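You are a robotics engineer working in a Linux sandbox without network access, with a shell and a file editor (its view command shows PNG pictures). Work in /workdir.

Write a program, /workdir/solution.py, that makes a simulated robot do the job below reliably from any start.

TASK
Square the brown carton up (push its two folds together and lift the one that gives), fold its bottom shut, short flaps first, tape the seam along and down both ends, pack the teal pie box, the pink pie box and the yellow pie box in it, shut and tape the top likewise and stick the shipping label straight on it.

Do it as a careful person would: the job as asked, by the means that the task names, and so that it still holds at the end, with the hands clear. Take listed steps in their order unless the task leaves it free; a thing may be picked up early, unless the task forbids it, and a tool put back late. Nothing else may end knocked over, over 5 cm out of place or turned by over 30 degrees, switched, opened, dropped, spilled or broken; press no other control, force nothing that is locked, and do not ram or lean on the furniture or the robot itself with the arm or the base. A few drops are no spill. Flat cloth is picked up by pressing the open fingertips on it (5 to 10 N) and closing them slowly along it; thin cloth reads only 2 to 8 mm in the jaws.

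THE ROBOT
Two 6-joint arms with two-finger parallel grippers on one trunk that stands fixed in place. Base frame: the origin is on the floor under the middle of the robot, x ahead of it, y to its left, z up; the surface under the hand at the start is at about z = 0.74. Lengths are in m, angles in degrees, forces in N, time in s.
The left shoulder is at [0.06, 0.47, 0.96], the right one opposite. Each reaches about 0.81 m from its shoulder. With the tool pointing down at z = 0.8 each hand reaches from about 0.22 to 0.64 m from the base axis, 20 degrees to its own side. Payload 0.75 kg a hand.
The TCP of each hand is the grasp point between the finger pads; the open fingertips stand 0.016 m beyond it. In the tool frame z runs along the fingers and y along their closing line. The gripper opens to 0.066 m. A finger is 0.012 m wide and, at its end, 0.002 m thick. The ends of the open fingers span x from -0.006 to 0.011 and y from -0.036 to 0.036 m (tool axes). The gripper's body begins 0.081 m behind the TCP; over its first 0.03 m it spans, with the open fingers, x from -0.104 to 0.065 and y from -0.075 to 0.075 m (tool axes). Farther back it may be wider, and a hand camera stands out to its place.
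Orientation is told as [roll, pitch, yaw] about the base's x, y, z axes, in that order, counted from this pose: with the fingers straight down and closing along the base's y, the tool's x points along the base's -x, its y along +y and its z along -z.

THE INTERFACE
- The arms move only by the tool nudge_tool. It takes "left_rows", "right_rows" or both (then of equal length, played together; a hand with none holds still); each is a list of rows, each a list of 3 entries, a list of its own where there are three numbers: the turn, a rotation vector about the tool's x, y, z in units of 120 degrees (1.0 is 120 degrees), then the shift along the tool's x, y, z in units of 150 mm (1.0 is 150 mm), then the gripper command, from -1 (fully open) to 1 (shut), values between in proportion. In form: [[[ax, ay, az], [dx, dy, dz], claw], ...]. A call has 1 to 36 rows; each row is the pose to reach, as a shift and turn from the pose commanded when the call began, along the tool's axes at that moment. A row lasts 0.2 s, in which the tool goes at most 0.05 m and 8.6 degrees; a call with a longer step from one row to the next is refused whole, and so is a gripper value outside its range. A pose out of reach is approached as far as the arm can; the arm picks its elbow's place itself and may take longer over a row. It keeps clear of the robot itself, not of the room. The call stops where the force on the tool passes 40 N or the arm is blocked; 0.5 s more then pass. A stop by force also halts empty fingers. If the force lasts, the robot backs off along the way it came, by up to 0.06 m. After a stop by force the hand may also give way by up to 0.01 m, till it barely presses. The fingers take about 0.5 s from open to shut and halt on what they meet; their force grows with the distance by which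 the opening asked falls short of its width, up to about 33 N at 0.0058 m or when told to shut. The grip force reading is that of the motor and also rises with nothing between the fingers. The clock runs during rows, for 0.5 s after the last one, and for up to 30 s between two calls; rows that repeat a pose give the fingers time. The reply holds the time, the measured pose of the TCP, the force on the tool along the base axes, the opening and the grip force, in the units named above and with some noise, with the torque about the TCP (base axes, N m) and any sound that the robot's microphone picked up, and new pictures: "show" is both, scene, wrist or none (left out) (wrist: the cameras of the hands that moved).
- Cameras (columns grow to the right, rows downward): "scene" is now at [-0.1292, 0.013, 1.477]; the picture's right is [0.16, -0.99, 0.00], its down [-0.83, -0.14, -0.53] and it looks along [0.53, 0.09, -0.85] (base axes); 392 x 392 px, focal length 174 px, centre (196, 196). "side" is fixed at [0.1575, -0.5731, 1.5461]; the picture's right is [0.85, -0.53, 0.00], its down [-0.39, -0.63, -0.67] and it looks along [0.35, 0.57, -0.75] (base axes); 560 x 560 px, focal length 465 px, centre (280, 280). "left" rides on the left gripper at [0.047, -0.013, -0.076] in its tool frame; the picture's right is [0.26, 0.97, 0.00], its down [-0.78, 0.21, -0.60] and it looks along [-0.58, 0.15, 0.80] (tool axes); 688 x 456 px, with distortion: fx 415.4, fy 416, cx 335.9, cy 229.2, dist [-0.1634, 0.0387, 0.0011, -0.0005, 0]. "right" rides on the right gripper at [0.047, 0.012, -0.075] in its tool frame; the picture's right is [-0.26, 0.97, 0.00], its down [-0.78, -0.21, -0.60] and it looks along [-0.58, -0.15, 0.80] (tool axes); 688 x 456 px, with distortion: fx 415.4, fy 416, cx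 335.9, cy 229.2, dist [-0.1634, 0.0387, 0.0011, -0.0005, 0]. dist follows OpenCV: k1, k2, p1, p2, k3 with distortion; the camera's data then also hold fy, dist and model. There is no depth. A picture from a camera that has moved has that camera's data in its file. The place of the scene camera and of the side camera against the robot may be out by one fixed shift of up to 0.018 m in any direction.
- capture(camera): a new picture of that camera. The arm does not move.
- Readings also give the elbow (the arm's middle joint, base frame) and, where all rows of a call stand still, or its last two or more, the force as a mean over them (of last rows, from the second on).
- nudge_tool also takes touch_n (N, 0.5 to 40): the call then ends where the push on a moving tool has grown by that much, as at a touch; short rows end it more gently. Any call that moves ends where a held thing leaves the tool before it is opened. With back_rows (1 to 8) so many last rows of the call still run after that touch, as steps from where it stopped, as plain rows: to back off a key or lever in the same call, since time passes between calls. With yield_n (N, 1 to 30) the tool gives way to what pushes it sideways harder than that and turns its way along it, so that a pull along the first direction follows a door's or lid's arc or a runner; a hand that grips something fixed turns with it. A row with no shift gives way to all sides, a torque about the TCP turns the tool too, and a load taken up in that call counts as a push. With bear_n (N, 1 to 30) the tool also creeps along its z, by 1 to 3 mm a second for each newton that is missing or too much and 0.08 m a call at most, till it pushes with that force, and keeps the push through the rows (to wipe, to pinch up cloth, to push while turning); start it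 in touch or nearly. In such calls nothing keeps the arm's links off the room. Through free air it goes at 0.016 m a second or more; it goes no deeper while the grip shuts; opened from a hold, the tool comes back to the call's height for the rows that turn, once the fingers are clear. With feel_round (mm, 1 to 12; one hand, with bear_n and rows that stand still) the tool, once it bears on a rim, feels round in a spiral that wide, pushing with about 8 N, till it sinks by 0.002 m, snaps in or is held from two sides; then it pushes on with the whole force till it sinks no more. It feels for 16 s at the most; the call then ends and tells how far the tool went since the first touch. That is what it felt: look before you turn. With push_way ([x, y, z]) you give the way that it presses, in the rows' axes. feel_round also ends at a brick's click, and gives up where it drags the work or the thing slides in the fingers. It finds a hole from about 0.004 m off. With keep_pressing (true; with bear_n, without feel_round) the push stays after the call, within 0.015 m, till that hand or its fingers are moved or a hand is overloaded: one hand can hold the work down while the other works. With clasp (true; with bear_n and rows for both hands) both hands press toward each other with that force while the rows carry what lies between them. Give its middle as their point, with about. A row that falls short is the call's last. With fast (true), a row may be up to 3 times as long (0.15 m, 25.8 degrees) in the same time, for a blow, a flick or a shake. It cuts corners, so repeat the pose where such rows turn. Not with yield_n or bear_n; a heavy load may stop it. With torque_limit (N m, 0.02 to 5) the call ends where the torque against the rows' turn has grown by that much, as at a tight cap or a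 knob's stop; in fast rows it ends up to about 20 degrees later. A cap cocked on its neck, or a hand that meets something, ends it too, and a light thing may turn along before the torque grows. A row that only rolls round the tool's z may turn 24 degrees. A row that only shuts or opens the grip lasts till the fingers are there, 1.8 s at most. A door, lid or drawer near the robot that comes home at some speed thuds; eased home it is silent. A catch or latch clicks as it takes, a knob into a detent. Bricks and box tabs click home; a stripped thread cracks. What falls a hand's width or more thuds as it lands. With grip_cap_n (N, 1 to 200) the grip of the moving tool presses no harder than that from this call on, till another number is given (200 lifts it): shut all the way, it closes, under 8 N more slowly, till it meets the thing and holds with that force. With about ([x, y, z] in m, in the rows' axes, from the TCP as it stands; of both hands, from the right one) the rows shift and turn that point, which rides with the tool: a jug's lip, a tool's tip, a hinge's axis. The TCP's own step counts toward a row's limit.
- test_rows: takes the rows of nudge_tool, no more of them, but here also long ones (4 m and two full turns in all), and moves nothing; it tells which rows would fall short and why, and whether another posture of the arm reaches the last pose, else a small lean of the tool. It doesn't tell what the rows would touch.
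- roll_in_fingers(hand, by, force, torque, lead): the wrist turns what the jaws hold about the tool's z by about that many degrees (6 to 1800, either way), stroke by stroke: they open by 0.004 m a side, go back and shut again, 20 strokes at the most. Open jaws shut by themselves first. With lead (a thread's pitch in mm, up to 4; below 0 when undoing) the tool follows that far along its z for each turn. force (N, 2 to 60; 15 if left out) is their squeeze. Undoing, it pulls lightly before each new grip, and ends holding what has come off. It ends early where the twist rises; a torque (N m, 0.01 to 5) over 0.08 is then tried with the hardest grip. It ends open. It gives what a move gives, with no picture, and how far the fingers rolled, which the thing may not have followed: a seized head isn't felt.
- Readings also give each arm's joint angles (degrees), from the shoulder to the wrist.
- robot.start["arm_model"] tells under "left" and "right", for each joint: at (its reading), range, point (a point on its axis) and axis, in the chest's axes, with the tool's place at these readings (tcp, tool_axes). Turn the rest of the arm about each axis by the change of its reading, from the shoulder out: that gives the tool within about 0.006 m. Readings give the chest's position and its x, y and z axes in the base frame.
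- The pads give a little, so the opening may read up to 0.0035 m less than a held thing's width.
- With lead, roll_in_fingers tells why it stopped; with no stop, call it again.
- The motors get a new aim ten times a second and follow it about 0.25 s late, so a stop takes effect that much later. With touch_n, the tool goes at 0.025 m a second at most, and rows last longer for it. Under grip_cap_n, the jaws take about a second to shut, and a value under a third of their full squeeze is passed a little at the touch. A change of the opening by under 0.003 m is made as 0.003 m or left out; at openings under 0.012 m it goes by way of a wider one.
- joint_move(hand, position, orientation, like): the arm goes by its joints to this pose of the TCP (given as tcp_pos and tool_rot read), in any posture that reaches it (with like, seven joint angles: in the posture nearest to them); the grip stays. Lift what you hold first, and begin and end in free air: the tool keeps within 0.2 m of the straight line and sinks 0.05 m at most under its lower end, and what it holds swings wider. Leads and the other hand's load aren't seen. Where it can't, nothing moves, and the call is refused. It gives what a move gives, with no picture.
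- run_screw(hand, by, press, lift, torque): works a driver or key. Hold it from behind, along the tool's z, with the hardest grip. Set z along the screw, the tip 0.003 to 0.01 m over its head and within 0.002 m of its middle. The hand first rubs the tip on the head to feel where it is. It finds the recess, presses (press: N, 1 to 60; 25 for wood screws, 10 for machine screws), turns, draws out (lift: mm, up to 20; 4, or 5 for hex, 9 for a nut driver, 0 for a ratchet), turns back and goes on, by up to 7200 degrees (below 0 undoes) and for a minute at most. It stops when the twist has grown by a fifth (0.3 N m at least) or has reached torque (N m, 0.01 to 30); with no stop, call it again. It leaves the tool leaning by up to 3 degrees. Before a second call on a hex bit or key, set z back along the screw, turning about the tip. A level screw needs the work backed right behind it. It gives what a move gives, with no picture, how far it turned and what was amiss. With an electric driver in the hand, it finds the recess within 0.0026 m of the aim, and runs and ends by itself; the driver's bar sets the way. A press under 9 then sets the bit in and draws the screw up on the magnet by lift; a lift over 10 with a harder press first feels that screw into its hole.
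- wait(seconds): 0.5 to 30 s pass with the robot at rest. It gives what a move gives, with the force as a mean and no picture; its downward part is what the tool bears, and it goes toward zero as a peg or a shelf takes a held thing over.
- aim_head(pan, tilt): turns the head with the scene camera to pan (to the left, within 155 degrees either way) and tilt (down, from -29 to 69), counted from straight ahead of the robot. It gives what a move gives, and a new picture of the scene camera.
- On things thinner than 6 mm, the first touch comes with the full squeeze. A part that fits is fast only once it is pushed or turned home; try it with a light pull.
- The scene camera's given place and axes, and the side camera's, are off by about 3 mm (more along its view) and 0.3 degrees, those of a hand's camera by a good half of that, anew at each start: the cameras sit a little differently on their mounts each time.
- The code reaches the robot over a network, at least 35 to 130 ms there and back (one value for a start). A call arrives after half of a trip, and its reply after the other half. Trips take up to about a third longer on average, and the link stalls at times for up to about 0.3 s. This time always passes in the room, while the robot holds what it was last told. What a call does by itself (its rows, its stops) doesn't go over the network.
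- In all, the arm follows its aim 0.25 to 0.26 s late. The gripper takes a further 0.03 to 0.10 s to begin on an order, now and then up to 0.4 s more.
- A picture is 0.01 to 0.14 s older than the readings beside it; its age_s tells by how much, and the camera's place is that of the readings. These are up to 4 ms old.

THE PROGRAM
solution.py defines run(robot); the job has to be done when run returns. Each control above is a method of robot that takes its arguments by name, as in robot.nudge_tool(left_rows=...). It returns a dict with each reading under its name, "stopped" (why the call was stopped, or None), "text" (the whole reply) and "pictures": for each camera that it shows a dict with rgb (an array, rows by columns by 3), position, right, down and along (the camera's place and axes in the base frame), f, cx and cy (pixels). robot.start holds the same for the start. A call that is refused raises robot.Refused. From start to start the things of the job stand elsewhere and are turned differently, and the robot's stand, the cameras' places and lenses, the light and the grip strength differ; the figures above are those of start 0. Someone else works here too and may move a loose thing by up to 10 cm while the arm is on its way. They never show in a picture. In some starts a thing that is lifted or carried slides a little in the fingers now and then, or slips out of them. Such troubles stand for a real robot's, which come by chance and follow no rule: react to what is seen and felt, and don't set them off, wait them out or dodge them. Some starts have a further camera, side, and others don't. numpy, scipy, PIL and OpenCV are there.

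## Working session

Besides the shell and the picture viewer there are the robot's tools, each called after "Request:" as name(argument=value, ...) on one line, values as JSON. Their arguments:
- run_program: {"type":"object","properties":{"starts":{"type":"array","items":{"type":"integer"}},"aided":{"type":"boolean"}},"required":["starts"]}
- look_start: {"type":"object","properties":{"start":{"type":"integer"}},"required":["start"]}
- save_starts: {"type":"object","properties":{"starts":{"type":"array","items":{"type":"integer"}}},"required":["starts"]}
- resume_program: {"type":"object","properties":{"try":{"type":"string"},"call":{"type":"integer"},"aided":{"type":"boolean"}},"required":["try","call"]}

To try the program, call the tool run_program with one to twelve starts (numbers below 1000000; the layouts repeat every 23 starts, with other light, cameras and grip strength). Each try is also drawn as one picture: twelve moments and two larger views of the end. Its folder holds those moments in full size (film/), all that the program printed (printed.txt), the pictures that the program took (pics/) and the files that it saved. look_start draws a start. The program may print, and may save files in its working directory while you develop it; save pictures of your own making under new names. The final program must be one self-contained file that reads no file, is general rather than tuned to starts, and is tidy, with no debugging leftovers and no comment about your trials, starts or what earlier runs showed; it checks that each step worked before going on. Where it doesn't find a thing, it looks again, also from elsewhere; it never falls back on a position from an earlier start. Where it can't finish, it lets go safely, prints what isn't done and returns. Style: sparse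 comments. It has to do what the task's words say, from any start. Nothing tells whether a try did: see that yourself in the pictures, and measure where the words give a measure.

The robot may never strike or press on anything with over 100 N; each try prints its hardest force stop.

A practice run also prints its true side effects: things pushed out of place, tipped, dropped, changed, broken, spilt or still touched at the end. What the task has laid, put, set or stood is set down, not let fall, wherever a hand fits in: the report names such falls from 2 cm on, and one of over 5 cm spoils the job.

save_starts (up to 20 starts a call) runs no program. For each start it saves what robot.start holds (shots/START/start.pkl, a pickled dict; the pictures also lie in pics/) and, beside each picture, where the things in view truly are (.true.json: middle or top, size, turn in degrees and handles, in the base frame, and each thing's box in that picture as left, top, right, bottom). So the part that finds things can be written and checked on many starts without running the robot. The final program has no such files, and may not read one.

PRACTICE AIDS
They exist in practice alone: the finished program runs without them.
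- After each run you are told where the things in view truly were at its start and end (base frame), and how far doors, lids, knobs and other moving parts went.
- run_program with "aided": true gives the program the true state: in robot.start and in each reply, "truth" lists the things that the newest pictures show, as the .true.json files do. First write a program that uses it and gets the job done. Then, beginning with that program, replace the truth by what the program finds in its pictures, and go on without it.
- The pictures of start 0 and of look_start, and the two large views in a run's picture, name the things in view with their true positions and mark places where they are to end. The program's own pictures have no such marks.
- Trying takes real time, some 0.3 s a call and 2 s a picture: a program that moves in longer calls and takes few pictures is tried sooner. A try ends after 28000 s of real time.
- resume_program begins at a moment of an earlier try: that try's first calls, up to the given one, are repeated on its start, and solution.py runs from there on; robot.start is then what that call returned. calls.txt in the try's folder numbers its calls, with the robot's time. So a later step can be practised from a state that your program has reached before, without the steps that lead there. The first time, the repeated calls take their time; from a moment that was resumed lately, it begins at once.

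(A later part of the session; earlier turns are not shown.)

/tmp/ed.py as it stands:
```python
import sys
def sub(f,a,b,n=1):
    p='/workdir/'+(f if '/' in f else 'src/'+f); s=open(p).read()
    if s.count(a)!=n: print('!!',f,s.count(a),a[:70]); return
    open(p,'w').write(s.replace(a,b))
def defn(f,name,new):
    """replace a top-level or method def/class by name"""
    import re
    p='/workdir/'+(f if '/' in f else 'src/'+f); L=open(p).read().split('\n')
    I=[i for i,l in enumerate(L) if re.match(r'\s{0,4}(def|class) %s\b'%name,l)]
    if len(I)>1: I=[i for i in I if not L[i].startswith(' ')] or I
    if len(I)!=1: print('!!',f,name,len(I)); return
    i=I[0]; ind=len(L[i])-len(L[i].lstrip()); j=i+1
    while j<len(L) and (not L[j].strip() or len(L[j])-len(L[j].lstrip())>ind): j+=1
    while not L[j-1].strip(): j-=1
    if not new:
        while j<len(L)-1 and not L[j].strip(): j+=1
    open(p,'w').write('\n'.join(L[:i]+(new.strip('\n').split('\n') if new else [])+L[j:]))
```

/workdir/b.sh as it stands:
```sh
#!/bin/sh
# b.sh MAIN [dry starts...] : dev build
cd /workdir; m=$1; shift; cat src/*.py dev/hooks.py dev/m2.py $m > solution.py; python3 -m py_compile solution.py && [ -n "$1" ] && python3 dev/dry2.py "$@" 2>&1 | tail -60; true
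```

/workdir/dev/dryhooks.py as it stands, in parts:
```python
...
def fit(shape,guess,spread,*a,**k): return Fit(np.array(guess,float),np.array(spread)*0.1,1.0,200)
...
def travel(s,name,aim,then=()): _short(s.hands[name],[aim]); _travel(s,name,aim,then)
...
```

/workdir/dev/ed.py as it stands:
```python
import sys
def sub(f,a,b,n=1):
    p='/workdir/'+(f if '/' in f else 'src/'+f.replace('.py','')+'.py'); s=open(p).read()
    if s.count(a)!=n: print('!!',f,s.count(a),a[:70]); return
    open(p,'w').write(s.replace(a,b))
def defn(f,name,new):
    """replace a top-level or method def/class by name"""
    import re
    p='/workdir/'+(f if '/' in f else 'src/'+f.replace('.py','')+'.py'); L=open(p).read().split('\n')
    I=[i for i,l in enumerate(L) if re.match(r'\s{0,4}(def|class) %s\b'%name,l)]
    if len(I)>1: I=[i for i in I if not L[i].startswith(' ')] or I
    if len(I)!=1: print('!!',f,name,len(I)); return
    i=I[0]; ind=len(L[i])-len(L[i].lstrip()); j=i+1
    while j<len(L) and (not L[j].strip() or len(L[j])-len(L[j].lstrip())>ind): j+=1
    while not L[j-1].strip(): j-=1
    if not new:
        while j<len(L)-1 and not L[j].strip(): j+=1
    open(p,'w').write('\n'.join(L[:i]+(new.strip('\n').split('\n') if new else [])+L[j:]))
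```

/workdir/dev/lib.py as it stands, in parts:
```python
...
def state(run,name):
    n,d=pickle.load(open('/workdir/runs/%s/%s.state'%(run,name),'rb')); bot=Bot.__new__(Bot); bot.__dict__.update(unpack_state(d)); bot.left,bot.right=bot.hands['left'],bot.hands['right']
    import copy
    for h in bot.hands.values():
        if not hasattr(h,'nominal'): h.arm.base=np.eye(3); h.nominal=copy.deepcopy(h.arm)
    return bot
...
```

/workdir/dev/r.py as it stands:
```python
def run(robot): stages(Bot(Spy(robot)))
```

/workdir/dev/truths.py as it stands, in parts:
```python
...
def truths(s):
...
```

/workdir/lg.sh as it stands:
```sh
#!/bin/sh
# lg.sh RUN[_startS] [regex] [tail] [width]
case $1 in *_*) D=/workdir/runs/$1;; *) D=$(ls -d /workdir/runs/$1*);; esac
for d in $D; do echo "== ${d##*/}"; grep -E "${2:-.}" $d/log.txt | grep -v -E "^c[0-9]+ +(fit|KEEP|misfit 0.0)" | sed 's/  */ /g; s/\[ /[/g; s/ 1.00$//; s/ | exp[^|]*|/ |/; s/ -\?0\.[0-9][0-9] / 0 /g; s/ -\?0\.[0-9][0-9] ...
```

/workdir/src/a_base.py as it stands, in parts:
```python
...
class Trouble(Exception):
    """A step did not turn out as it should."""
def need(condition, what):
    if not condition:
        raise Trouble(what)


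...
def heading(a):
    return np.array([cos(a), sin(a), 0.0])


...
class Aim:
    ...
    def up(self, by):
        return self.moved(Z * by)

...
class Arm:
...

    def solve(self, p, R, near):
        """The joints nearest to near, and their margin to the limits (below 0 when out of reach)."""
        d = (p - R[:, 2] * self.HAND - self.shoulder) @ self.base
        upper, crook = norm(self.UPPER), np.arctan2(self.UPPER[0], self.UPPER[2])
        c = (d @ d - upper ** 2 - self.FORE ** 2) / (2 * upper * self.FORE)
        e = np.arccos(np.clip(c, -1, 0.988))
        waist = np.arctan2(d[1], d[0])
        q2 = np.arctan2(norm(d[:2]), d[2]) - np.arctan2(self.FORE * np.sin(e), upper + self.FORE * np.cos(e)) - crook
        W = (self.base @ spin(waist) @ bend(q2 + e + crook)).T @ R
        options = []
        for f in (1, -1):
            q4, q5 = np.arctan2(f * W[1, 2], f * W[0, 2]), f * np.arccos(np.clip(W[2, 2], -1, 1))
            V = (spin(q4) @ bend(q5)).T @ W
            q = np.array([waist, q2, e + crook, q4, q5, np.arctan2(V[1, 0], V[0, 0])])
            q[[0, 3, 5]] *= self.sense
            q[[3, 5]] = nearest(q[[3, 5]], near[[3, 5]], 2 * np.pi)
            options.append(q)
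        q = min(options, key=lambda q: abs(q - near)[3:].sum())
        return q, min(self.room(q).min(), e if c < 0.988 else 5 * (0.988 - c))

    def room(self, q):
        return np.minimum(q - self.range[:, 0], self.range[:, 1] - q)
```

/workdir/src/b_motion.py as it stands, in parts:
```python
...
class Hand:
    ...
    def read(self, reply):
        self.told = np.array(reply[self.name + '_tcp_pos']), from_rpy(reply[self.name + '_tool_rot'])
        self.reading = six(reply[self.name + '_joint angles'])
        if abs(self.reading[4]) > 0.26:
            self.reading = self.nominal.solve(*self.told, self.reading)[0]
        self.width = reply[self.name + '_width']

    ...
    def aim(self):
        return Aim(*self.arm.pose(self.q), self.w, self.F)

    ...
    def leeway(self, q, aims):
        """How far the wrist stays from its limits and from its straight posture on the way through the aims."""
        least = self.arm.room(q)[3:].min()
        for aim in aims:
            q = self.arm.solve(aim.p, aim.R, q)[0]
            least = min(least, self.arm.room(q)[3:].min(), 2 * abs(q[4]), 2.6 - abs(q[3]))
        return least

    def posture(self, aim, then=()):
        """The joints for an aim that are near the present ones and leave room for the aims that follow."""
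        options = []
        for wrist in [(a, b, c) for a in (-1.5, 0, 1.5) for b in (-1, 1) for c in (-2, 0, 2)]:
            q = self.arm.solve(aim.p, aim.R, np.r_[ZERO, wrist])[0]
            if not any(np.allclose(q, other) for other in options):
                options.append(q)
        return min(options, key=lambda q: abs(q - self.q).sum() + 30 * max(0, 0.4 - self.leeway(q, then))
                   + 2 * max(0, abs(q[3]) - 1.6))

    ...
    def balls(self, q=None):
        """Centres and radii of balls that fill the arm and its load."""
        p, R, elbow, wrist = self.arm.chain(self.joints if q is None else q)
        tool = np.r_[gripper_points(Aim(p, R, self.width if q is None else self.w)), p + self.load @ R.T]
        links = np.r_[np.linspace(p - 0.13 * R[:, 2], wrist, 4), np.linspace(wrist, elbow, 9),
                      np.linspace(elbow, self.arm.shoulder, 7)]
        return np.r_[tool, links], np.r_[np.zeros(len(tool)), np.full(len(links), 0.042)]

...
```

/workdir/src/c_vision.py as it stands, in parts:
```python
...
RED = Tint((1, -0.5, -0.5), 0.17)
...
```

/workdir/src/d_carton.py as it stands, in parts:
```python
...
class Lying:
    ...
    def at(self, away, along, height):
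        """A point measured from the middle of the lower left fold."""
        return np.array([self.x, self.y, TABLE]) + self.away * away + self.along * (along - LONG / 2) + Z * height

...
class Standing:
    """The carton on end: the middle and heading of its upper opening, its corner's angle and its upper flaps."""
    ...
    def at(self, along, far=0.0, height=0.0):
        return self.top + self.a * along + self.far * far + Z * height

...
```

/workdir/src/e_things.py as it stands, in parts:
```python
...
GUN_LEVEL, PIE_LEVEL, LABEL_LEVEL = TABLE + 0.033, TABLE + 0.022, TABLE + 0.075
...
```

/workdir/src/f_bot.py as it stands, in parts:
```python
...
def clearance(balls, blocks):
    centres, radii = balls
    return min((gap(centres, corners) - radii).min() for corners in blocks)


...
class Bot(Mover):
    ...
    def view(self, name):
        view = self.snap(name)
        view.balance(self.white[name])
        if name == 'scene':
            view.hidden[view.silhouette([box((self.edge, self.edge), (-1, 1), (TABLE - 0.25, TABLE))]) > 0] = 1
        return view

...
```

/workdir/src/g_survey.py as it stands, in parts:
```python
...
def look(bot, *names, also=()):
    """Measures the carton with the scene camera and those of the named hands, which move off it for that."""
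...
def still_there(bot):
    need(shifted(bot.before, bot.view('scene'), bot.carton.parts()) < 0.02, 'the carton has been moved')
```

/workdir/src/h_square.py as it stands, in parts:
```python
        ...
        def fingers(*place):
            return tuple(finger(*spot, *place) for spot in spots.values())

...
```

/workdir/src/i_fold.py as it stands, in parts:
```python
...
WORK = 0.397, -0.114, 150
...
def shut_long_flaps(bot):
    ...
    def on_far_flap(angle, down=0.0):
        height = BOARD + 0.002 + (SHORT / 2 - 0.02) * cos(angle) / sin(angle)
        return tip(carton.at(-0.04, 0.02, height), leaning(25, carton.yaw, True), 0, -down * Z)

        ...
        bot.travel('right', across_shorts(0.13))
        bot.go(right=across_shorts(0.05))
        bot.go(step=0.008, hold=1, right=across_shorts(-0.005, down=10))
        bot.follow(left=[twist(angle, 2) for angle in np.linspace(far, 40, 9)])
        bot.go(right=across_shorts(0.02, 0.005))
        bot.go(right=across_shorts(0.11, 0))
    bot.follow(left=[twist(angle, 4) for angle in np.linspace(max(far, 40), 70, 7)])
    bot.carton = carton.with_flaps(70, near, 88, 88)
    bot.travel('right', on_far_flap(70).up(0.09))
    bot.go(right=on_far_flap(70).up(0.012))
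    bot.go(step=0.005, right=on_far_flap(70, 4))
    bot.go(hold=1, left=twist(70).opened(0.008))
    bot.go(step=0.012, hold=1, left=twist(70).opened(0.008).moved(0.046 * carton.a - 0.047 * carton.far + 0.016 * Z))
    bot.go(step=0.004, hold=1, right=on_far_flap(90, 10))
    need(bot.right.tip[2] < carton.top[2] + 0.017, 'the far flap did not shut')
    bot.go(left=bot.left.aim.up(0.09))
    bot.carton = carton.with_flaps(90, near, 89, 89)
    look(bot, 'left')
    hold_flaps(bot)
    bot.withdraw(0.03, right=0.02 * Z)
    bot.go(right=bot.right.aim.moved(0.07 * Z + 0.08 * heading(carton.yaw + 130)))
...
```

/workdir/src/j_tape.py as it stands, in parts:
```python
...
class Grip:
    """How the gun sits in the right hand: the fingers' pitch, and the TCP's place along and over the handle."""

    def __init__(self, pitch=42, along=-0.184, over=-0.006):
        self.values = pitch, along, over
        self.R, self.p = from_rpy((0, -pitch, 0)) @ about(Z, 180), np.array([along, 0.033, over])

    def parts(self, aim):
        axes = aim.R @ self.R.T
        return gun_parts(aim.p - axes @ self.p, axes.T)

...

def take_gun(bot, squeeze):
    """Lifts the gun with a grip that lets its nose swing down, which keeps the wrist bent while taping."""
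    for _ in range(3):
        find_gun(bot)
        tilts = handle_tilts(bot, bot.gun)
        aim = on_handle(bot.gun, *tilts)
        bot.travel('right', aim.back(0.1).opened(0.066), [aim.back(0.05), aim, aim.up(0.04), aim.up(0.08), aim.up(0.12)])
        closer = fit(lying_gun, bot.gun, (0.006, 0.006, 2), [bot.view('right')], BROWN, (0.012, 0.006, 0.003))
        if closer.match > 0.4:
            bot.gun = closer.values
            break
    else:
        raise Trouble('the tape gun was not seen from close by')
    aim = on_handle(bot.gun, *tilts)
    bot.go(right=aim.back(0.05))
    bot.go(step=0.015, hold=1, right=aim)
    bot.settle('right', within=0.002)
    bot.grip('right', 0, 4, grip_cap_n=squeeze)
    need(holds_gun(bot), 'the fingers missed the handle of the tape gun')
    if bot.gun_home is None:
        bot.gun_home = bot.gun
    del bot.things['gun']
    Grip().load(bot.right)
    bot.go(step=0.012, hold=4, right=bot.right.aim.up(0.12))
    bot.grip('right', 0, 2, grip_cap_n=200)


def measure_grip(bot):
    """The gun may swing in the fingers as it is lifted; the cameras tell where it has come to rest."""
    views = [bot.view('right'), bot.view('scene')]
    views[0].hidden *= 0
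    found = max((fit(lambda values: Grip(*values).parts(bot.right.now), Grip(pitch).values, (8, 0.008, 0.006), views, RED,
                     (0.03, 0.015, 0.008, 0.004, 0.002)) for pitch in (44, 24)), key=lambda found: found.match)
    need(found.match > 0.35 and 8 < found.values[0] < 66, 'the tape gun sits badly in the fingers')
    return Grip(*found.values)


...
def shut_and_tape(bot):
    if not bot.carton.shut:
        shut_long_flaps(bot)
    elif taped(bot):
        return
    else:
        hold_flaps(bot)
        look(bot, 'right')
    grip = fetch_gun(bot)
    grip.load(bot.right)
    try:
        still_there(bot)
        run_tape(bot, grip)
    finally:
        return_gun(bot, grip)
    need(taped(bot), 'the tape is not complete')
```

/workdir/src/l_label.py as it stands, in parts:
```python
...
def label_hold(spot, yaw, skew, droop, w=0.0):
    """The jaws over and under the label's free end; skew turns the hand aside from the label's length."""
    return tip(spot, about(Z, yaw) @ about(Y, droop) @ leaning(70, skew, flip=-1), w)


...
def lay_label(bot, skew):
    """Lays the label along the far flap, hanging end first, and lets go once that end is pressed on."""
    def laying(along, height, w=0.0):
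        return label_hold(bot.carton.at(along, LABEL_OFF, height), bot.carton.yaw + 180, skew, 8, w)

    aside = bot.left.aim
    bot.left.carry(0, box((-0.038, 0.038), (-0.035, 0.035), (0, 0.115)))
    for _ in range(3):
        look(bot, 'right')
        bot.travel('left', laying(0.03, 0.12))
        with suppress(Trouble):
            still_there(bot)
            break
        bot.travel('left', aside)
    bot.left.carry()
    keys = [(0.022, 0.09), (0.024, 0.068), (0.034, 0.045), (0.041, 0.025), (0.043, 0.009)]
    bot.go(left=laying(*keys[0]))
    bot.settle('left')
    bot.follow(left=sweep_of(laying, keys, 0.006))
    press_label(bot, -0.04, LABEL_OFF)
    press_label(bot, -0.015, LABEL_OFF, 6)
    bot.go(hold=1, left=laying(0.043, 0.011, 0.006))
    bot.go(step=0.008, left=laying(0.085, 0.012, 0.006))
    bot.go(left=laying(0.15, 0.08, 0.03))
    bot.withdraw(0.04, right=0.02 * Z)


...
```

Request:
run_program(starts=[1,10,15], aided=true)

```text
start 1: the program ran to its end; ended at 259 s after 142 calls; force stops 0; side effects: none; picture: runs/079_start1/film.png
truly, at the start (base frame, m): brown carton middle [0.462, -0.149, 0.742], turned -88.0 degrees; pie box middle [0.403, 0.121, 0.762], turned -16.0 degrees; brown carton inside top [0.418, -0.151, 0.818], turned -88.0 degrees; pie box middle [0.425, 0.198, 0.762], turned -16.0 degrees; pie box middle [0.447, 0.275, 0.762], turned -16.0 degrees; shipping label middle [0.663, 0.133, 0.815], turned -123.0 degrees; brown carton left bottom flap middle [0.376, -0.122, 0.748], turned to 0.0 degrees (shut 90.0, open 0.0); brown carton front bottom flap middle [0.373, -0.153, 0.742], turned to 0.0 degrees (shut 90.0, open 0.0); order tray middle [0.425, 0.198, 0.745], turned -106.0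 degrees; brown carton left wall middle [0.461, -0.119, 0.748], turned to 2.0 degrees (shut 90.0, open 0.0); brown carton left top flap middle [0.546, -0.115, 0.748], turned to 0.0 degrees (shut 90.0, open 0.0); brown carton back bottom flap middle [0.38, -0.302, 0.751], turned to 0.0 degrees (shut 90.0, open 0.0); brown carton front top flap middle [0.551, -0.145, 0.742], turned to 0.0 degrees (shut 90.0, open 0.0); brown carton back wall middle [0.468, -0.299, 0.751], turned to 178.0 degrees (shut 90.0, open 0.0); brown carton right bottom flap middle [0.385, -0.332, 0.744], turned to -0.0 degrees (shut 90.0, open 0.0); brown carton right wall middle [0.47, -0.329, 0.744], turned to 2.0 degrees (shut 90.0, open 0.0)
truly, at the end (base frame, m): brown carton middle [0.462, -0.149, 0.742], turned -88.0 degrees; pie box middle [0.403, 0.121, 0.762], turned -16.0 degrees; brown carton inside top [0.418, -0.151, 0.818], turned -88.0 degrees; pie box middle [0.425, 0.198, 0.762], turned -16.0 degrees; pie box middle [0.447, 0.275, 0.762], turned -16.0 degrees; shipping label middle [0.663, 0.133, 0.815], turned -123.0 degrees; red tape gun middle [0.528, -0.502, 0.773], turned 10.0 degrees; tool tray middle [0.546, -0.497, 0.745], turned -80.0 degrees; brown carton right wall middle [0.47, -0.329, 0.744], turned to 2.0 degrees (shut 90.0, open 0.0); brown carton right bottom flap middle [0.385, -0.332, 0.744], turned to -0.0 degrees (shut 90.0, open 0.0); brown carton right top flap middle [0.554, -0.325, 0.744], turned to -0.0 degrees (shut 90.0, open 0.0); brown carton back wall middle [0.468, -0.299, 0.751], turned to 178.0 degrees (shut 90.0, open 0.0); brown carton back bottom flap middle [0.38, -0.302, 0.751], turned to 0.0 degrees (shut 90.0, open 0.0); order tray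 middle [0.425, 0.198, 0.745], turned -106.0 degrees; brown carton back top flap middle [0.557, -0.295, 0.751], turned to 0.0 degrees (shut 90.0, open 0.0); label feeder middle [0.684, 0.119, 0.777], turned -123.0 degrees
truly, parts that move: brown carton left bottom flap turns from 90 (shut) to 0 (open) degrees: 0 at the start, 0 to 0 on the way, 0 at the end; brown carton front bottom flap turns from 90 (shut) to 0 (open) degrees: 0 at the start, 0 to 0 on the way, 0 at the end; brown carton left wall turns from 90 (shut) to 0 (open) degrees: 2 at the start, 2 to 2 on the way, 2 at the end; brown carton left top flap turns from 90 (shut) to 0 (open) degrees: 0 at the start, 0 to 0 on the way, 0 at the end; brown carton back bottom flap turns from 90 (shut) to 0 (open) degrees: 0 at the start, 0 to 0 on the way, 0 at the end; brown carton front top flap turns from 90 (shut) to 0 (open) degrees: 0 at the start, 0 to 0 on the way, 0 at the end; brown carton back wall turns from 90 (shut) to 0 (open) degrees: 178 at the start, 178 to 178 on the way, 178 at the end; brown carton right bottom flap turns from 90 (shut) to 0 (open) degrees: -0 at the start, -0 to -0 on the way, -0 at the end

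start 10: the program ran to its end; ended at 260 s after 142 calls; force stops 0; side effects: none; picture: runs/079_start10/film.png
truly, at the start (base frame, m): brown carton middle [0.374, -0.115, 0.742], turned -76.0 degrees; pie box middle [0.364, 0.15, 0.762], turned -26.0 degrees; brown carton inside top [0.331, -0.126, 0.818], turned -76.0 degrees; pie box middle [0.4, 0.222, 0.762], turned -26.0 degrees; pie box middle [0.435, 0.294, 0.762], turned -26.0 degrees; shipping label middle [0.609, 0.12, 0.815], turned -102.0 degrees; brown carton left bottom flap middle [0.285, -0.106, 0.748], turned to 0.0 degrees (shut 90.0, open 0.0); brown carton front bottom flap middle [0.288, -0.137, 0.742], turned to 0.0 degrees (shut 90.0, open 0.0); brown carton left wall middle [0.367, -0.086, 0.748], turned to 2.0 degrees (shut 90.0, open 0.0); brown carton left top flap middle [0.449, -0.065, 0.748], turned to 0.0 degrees (shut 90.0, open 0.0); order tray middle [0.4, 0.222, 0.745], turned -116.0 degrees; brown carton front top flap middle [0.46, -0.093, 0.742], turned to 0.0 degrees (shut 90.0, open 0.0); brown carton back bottom flap middle [0.325, -0.282, 0.751], turned to 0.0 degrees (shut 90.0, open 0.0); brown carton back wall middle [0.411, -0.26, 0.751], turned to 178.0 degrees (shut 90.0, open 0.0); brown carton right bottom flap middle [0.336, -0.31, 0.744], turned to -0.0 degrees (shut 90.0, open 0.0); brown carton right wall middle [0.419, -0.289, 0.744], turned to 2.0 degrees (shut 90.0, open 0.0)
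truly, at the end (base frame, m): pie box middle [0.364, 0.15, 0.762], turned -26.0 degrees; brown carton inside top [0.331, -0.126, 0.818], turned -76.0 degrees; pie box middle [0.4, 0.222, 0.762], turned -26.0 degrees; pie box middle [0.435, 0.294, 0.762], turned -26.0 degrees; shipping label middle [0.609, 0.12, 0.815], turned -102.0 degrees; red tape gun middle [0.479, -0.542, 0.773], turned 5.0 degrees; tool tray middle [0.502, -0.539, 0.745], turned -88.0 degrees; order tray middle [0.4, 0.222, 0.745], turned -116.0 degrees; brown carton right bottom flap middle [0.336, -0.31, 0.744], turned to -0.0 degrees (shut 90.0, open 0.0); brown carton right wall middle [0.419, -0.289, 0.744], turned to 2.0 degrees (shut 90.0, open 0.0); brown carton back bottom flap middle [0.325, -0.282, 0.751], turned to 0.0 degrees (shut 90.0, open 0.0); label feeder middle [0.635, 0.115, 0.777], turned -102.0 degrees; brown carton back wall middle [0.411, -0.26, 0.751], turned to 178.0 degrees (shut 90.0, open 0.0); brown carton right top flap middle [0.501, -0.268, 0.744], turned to -0.0 degrees (shut 90.0, open 0.0); brown carton back top flap middle [0.497, -0.238, 0.751], turned to 0.0 degrees (shut 90.0, open 0.0); brown carton left top flap middle [0.449, -0.065, 0.748], turned to 0.0 degrees (shut 90.0, open 0.0)
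truly, parts that move: brown carton left bottom flap turns from 90 (shut) to 0 (open) degrees: 0 at the start, 0 to 0 on the way, 0 at the end; brown carton front bottom flap turns from 90 (shut) to 0 (open) degrees: 0 at the start, 0 to 0 on the way, 0 at the end; brown carton left wall turns from 90 (shut) to 0 (open) degrees: 2 at the start, 2 to 2 on the way, 2 at the end; brown carton left top flap turns from 90 (shut) to 0 (open) degrees: 0 at the start, 0 to 0 on the way, 0 at the end; brown carton front top flap turns from 90 (shut) to 0 (open) degrees: 0 at the start, 0 to 0 on the way, 0 at the end; brown carton back bottom flap turns from 90 (shut) to 0 (open) degrees: 0 at the start, 0 to 0 on the way, 0 at the end; brown carton back wall turns from 90 (shut) to 0 (open) degrees: 178 at the start, 178 to 178 on the way, 178 at the end; brown carton right bottom flap turns from 90 (shut) to 0 (open) degrees: -0 at the start, -0 to -0 on the way, -0 at the end

start 15: the program ran to its end; ended at 246 s after 136 calls; force stops 0; side effects: none; picture: runs/079_start15/film.png
truly, at the start (base frame, m): brown carton middle [0.394, -0.13, 0.742], turned -44.0 degrees; pie box middle [0.454, 0.217, 0.762], turned 93.0 degrees; brown carton inside top [0.363, -0.162, 0.818], turned -44.0 degrees; pie box middle [0.375, 0.213, 0.762], turned 93.0 degrees; pie box middle [0.295, 0.209, 0.762], turned 93.0 degrees; shipping label middle [0.557, 0.175, 0.815], turned -90.0 degrees; order tray middle [0.375, 0.213, 0.745], turned 3.0 degrees; brown carton left bottom flap middle [0.314, -0.17, 0.748], turned to 0.0 degrees (shut 90.0, open 0.0); brown carton left wall middle [0.373, -0.109, 0.748], turned to 2.0 degrees (shut 90.0, open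 0.0); brown carton front bottom flap middle [0.333, -0.194, 0.742], turned to 0.0 degrees (shut 90.0, open 0.0); label feeder middle [0.583, 0.175, 0.777], turned -90.0 degrees; brown carton left top flap middle [0.432, -0.048, 0.748], turned to 0.0 degrees (shut 90.0, open 0.0); brown carton front top flap middle [0.456, -0.066, 0.742], turned to 0.0 degrees (shut 90.0, open 0.0); brown carton back bottom flap middle [0.44, -0.298, 0.751], turned to 0.0 degrees (shut 90.0, open 0.0); brown carton back wall middle [0.502, -0.234, 0.751], turned to 178.0 degrees (shut 90.0, open 0.0); brown carton back top flap middle [0.564, -0.171, 0.751], turned to 0.0 degrees (shut 90.0, open 0.0)
truly, at the end (base frame, m): brown carton middle [0.394, -0.13, 0.742], turned -44.0 degrees; pie box middle [0.454, 0.217, 0.762], turned 93.0 degrees; brown carton inside top [0.363, -0.162, 0.818], turned -44.0 degrees; pie box middle [0.375, 0.213, 0.762], turned 93.0 degrees; pie box middle [0.295, 0.209, 0.762], turned 93.0 degrees; shipping label middle [0.557, 0.175, 0.815], turned -90.0 degrees; tool tray middle [0.435, -0.567, 0.745], turned -93.0 degrees; red tape gun middle [0.437, -0.565, 0.773], turned -3.0 degrees; order tray middle [0.375, 0.213, 0.745], turned 3.0 degrees; label feeder middle [0.583, 0.175, 0.777], turned -90.0 degrees; brown carton right bottom flap middle [0.464, -0.316, 0.744], turned to -0.0 degrees (shut 90.0, open 0.0); brown carton back bottom flap middle [0.44, -0.298, 0.751], turned to 0.0 degrees (shut 90.0, open 0.0); brown carton left top flap middle [0.432, -0.048, 0.748], turned to 0.0 degrees (shut 90.0, open 0.0); brown carton front top flap middle [0.456, -0.066, 0.742], turned to 0.0 degrees (shut 90.0, open 0.0); brown carton back wall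 middle [0.502, -0.234, 0.751], turned to 178.0 degrees (shut 90.0, open 0.0); brown carton front bottom flap middle [0.333, -0.194, 0.742], turned to 0.0 degrees (shut 90.0, open 0.0)
truly, parts that move: brown carton left bottom flap turns from 90 (shut) to 0 (open) degrees: 0 at the start, 0 to 0 on the way, 0 at the end; brown carton left wall turns from 90 (shut) to 0 (open) degrees: 2 at the start, 2 to 2 on the way, 2 at the end; brown carton front bottom flap turns from 90 (shut) to 0 (open) degrees: 0 at the start, 0 to 0 on the way, 0 at the end; brown carton left top flap turns from 90 (shut) to 0 (open) degrees: 0 at the start, 0 to 0 on the way, 0 at the end; brown carton front top flap turns from 90 (shut) to 0 (open) degrees: 0 at the start, 0 to 0 on the way, 0 at the end; brown carton back bottom flap turns from 90 (shut) to 0 (open) degrees: 0 at the start, 0 to 0 on the way, 0 at the end; brown carton back wall turns from 90 (shut) to 0 (open) degrees: 178 at the start, 178 to 178 on the way, 178 at the end; brown carton back top flap turns from 90 (shut) to 0 (open) degrees: 0 at the start, 0 to 0 on the way, 0 at the end
```

```bash
cd /workdir && ./lg.sh 079 'CAP|STOP|REF'
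```

```text
== 079_start1
c68 CAP 200 32.6 0.0216 [25.8801 -0.1822 -0.0055]
c85 CAP 27 26.7 0.022 [25.8185 -0.1825 -0.0055]
c102 CAP 23 32.5 0.0216 [48.3467 -0.184 -0.0109]
c119 CAP 19 32.9 0.0216 [48.6578 -0.1831 -0.0108]
c136 CAP 15 32.5 0.0216 [48.8493 -0.183 -0.0099]
== 079_start10
c68 CAP 200 23.1 0.0218 [49.2131 -0.1866 -0.0101]
c85 CAP 27 23.3 0.0218 [49.5012 -0.1868 -0.0105]
c102 CAP 23 22.7 0.0218 [49.304 -0.1881 -0.0094]
c119 CAP 19 22.4 0.0218 [49.2317 -0.1866 -0.0103]
c136 CAP 15 23.4 0.0218 [49.8303 -0.1845 -0.0091]
== 079_start15
c68 CAP 200 33.1 0.0217 [29.968 -0.1842 -0.0073]
c82 STOP row 7 (right hand): the held thing left the tool
c82 CAP 27 a move was stopped: row 7 (right hand): the held thing left the tool
c96 CAP 23 32.4 0.0217 [45.7659 -0.1792 -0.0114]
c113 CAP 19 32.4 0.0217 [46.4482 -0.1739 -0.0117]
c130 CAP 15 32.7 0.0217 [47.3142 -0.1872 -0.0111]
```

```bash
cd /workdir && cat > /tmp/e.py <<'E'
exec(open('/workdir/dev/ed.py').read())
sub('j_tape','def take_gun(bot, squeeze):','def take_gun(bot):')
sub('j_tape',"grip_cap_n=squeeze)","grip_cap_n=19)")
sub('j_tape',"pitch=42, along=-0.184, over=-0.006","pitch=48, along=-0.184, over=-0.009")
defn('j_tape','measure_grip','''def measure_grip(bot):
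    """The cameras tell where the gun has come to rest in the fingers."""
    views = [bot.view('right'), bot.view('scene')]
    views[0].hidden *= 0
    found = fit(lambda values: Grip(*values).parts(bot.right.now), Grip().values, (8, 0.008, 0.006), views, RED,
                (0.03, 0.015, 0.008, 0.004, 0.002))
    need(found.match > 0.35 and 30 < found.values[0] < 66, 'the tape gun sits badly in the fingers')
    return Grip(*found.values)
''')
E
python3 /tmp/e.py; export OMP_NUM_THREADS=1; ./b.sh dev/r.py; (BENT=14 SW=1 python3 dev/dry2.py 3 > /tmp/o1 &  BENT=30 SW=1 python3 dev/dry2.py 1 > /tmp/o2; wait); cat /tmp/o1 /tmp/o2
```

```text
The carton is packed, taped and labelled.
3 c673 shut_long:1751 rshort 12 | take_gun:1832 r:gun -11 | take_pie:2107 l:teal -16 l:pink -16 l:yellow -16 | shut_long:1755b l:robot -2 | take_gun:1832b r:gun -11 | take_labe:2227 l:feeder -6 | take_labe:2229 l:feeder -2 | c620 NOTE 67 27 90 99 -25 6 r41
The carton is packed, taped and labelled.
1 c679 shut_long:1751 rshort 12 | take_gun:1832 r:gun -11 | take_pie:2107 l:teal -16 l:pink -16 l:yellow -16 | shut_long:1755b l:robot -2 | take_gun:1832b r:gun -11 | take_labe:2227 l:feeder -6 | take_labe:2229 l:feeder -2 | c626 NOTE 70 30 85 104 -36 5 r41
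```

```bash
cd /workdir && cat > /tmp/a.py <<'E'
exec(open('/workdir/dev/lib.py').read())
b=state('078_start3','shut_tape2'); h=b.left; h.offset*=0; C=Standing(*WORK,90,90,90,90,90,inverted=False)
for s in range(23):
    t=truths(s)['shipping label'][0]; lab=np.r_[np.array(t['centre'][:2])-heading(t['yaw']+90)[:2]*0.057,t['yaw']+90]; yaw=lab[2]
    def taking(skew, into, height=0.0, w=0.0): return label_hold(np.r_[lab[:2], LABEL_LEVEL + height] + heading(yaw) * into, yaw, skew, 0, w)
    def merit(skew):
        postures = [h.posture(taking(skew, into)) for into in (-0.04, 0.014)]
        free = min(clearance(h.balls(q), C.parts()) for q in postures)
        return min(h.arm.room(postures[1]).min(), 0.12) + 10 * min(free, 0.015)
    skew = max((0, -8, 8, -16, -24), key=merit)
    A=[taking(skew,-.04,.06),taking(skew,.014),taking(skew,-.05,.15)]+[label_hold(C.at(a,.035,z),C.yaw+180,skew,8) for a,z in ((.03,.12),(.043,.009),(.15,.08))]
    pick=h.posture(A[0],[taking(skew,0),label_hold(C.top,C.yaw+180,skew,8)])
    q=np.radians([50,40,70,90,-50,0]); out=[]
    for a in A: q=h.arm.solve(a.p,a.R,q)[0]; out.append(','.join('%.0f'%x for x in np.degrees(q[3:])))
    print(s,'%.0f'%yaw,skew,'neg' if pick[4]<0 else 'POS',*out)
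E
python3 /tmp/a.py
```

```text
0 -29 0 neg -12,-40,96 -10,-42,95 -19,-25,104 -76,36,185 -99,36,213 -90,43,211
1 -33 0 neg -12,-32,97 -10,-32,97 -19,-20,106 -76,36,185 -99,36,213 -90,43,211
2 0 0 neg 79,-47,37 76,-43,37 90,-46,22 104,-36,5 81,-36,33 90,-43,31
3 19 -8 POS 94,-59,29 89,-54,31 101,-61,17 99,-25,6 65,-28,44 78,-35,37
4 18 -24 neg 84,-47,31 77,-43,36 95,-48,16 63,-5,32 14,-20,83 37,-22,65
5 11 0 neg 91,-57,32 87,-53,34 98,-59,20 104,-36,5 81,-36,33 90,-43,31
6 -12 0 neg 39,-38,66 34,-37,69 55,-29,48 104,-36,5 81,-36,33 90,-43,31
7 20 0 neg 95,-63,34 90,-59,37 101,-66,22 104,-36,5 81,-36,33 90,-43,31
8 -9 0 neg 57,-46,60 50,-45,64 71,-41,40 104,-36,5 81,-36,33 90,-43,31
9 -29 0 neg -7,-33,94 -6,-33,94 -11,-20,99 -76,36,185 -99,36,213 -90,43,211
10 -12 0 neg 55,-43,58 48,-42,62 70,-37,39 104,-36,5 81,-36,33 90,-43,31
11 -2 0 neg 75,-50,46 68,-47,50 86,-49,30 104,-36,5 81,-36,33 90,-43,31
12 17 -8 POS 93,-57,29 88,-53,31 100,-59,16 99,-25,6 65,-28,44 78,-35,37
13 1 0 neg 78,-48,40 74,-44,41 89,-47,24 104,-36,5 81,-36,33 90,-43,31
14 22 -16 POS 91,-56,32 84,-52,37 98,-58,19 91,-15,10 43,-23,60 62,-28,47
15 0 0 neg 72,-55,56 63,-53,62 84,-53,38 104,-36,5 81,-36,33 90,-43,31
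16 -18 0 neg 42,-40,66 37,-40,69 58,-32,47 104,-36,5 81,-36,33 90,-43,31
17 -1 0 neg 85,-52,36 81,-48,37 94,-53,22 104,-36,5 81,-36,33 90,-43,31
18 5 0 neg 86,-52,34 82,-48,35 95,-53,21 104,-36,5 81,-36,33 90,-43,31
19 13 0 neg 96,-60,27 92,-56,28 102,-63,16 104,-36,5 81,-36,33 90,-43,31
20 0 0 neg 71,-50,50 64,-47,54 83,-48,33 104,-36,5 81,-36,33 90,-43,31
21 0 0 neg 71,-50,50 64,-47,54 83,-48,33 104,-36,5 81,-36,33 90,-43,31
22 0 0 neg 71,-50,50 64,-47,54 83,-48,33 104,-36,5 81,-36,33 90,-43,31
```

```bash
cd /workdir && cat > /tmp/e.py <<'E'
exec(open('/workdir/dev/ed.py').read())
sub('a_base','''    def solve(self, p, R, near):
        """The joints nearest to near, and their margin to the limits (below 0 when out of reach)."""''','''    def solve(self, p, R, near, bends=(1, -1)):
        """The joints nearest to near with the wrist bent one of these ways, and their margin (below 0 out of reach)."""''')
sub('a_base',"for f in (1, -1):","for f in bends:")
sub('b_motion',"            q = self.arm.solve(aim.p, aim.R, q)[0]\n            least","            q = self.arm.solve(aim.p, aim.R, q, [np.copysign(1, q[4])])[0]\n            least")
sub('b_motion',"+ 2 * max(0, abs(q[3]) - 1.6))","+ 2 * max(0, abs(q[3]) - 1.6) + 8 * (len(self.load) > 0 > q[4] * self.q[4]))")
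sub('l_label','''        look(bot, 'right')
        bot.travel('left', laying(0.03, 0.12))
        with suppress(Trouble):
            still_there(bot)
            break
        bot.travel('left', aside)
''','''        with suppress(Trouble):
            look(bot, 'right')
            bot.travel('left', laying(0.03, 0.12))
            still_there(bot)
            break
        bot.travel('left', aside)
    else:
        raise Trouble('the label could not be brought over the carton')
''')
E
python3 /tmp/e.py; export OMP_NUM_THREADS=1; ./b.sh dev/r.py; cat dry.sh; time ./dry.sh 2>&1 | tail -40 | cut -c1-220
```

```text
#!/bin/sh
cd /workdir; (python3 dev/dry2.py $(seq 0 2 22) > /tmp/d0.txt 2>&1 & python3 dev/dry2.py $(seq 1 2 22) > /tmp/d1.txt 2>&1; wait); cat /tmp/d0.txt /tmp/d1.txt | grep -v "^The carton" | python3 dev/agg.py
lift_fold:1429 r:gun n1 4:4
lift_fold:1430 r:gun n2 4:1 17:2
lift_fold:1431 r:gun n2 4:1 17:2
lift_fold:1437 r:gun n2 4:2 17:4
push_fold:1471 l:feeder n1 15:3
push_fold:1471 l:pie n1 19:-1
shut_long:1751 rshort n23 0:12 2:12 4:12 6:12
shut_long:1755 l:robot n23 0:-2 2:-2 4:-2 6:-2
take_gun:1832 r:gun n23 0:-11 2:-11 4:-11 6:-11
take_pie:2105 l:pie n1 15:2
take_pie:2107 l:pie n23 0:-16 2:-16 4:-16 6:-16
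take_labe:2227 l:feeder n23 0:-6 2:-6 4:-6 6:-6
take_labe:2229 l:feeder n23 0:-2 2:-2 4:-2 6:-2
T/lay_label:2257 lsing n1 4:79
real	5m51.862s
user	11m6.760s
sys	0m3.181s
```

```bash
cd /workdir && cat > /tmp/e.py <<'E'
exec(open('/workdir/dev/ed.py').read())
sub('i_fold',"0.046 * carton.a - 0.047 * carton.far + 0.016 * Z","0.045 * (carton.a - carton.far) + 0.022 * Z")
sub('i_fold',"bot.travel('right', on_far_flap(70).up(0.09))","bot.travel('right', on_far_flap(70).up(0.055))")
E
python3 /tmp/e.py; export OMP_NUM_THREADS=1; ./b.sh dev/r.py 2
```

```text
The carton is packed, taped and labelled.
2 c660 take_gun:1832 r:gun -11 | take_pie:2107 l:teal -16 l:pink -16 l:yellow -16 | take_gun:1832b r:gun -11 | take_labe:2227 l:feeder -6 | take_labe:2229 l:feeder -2
```

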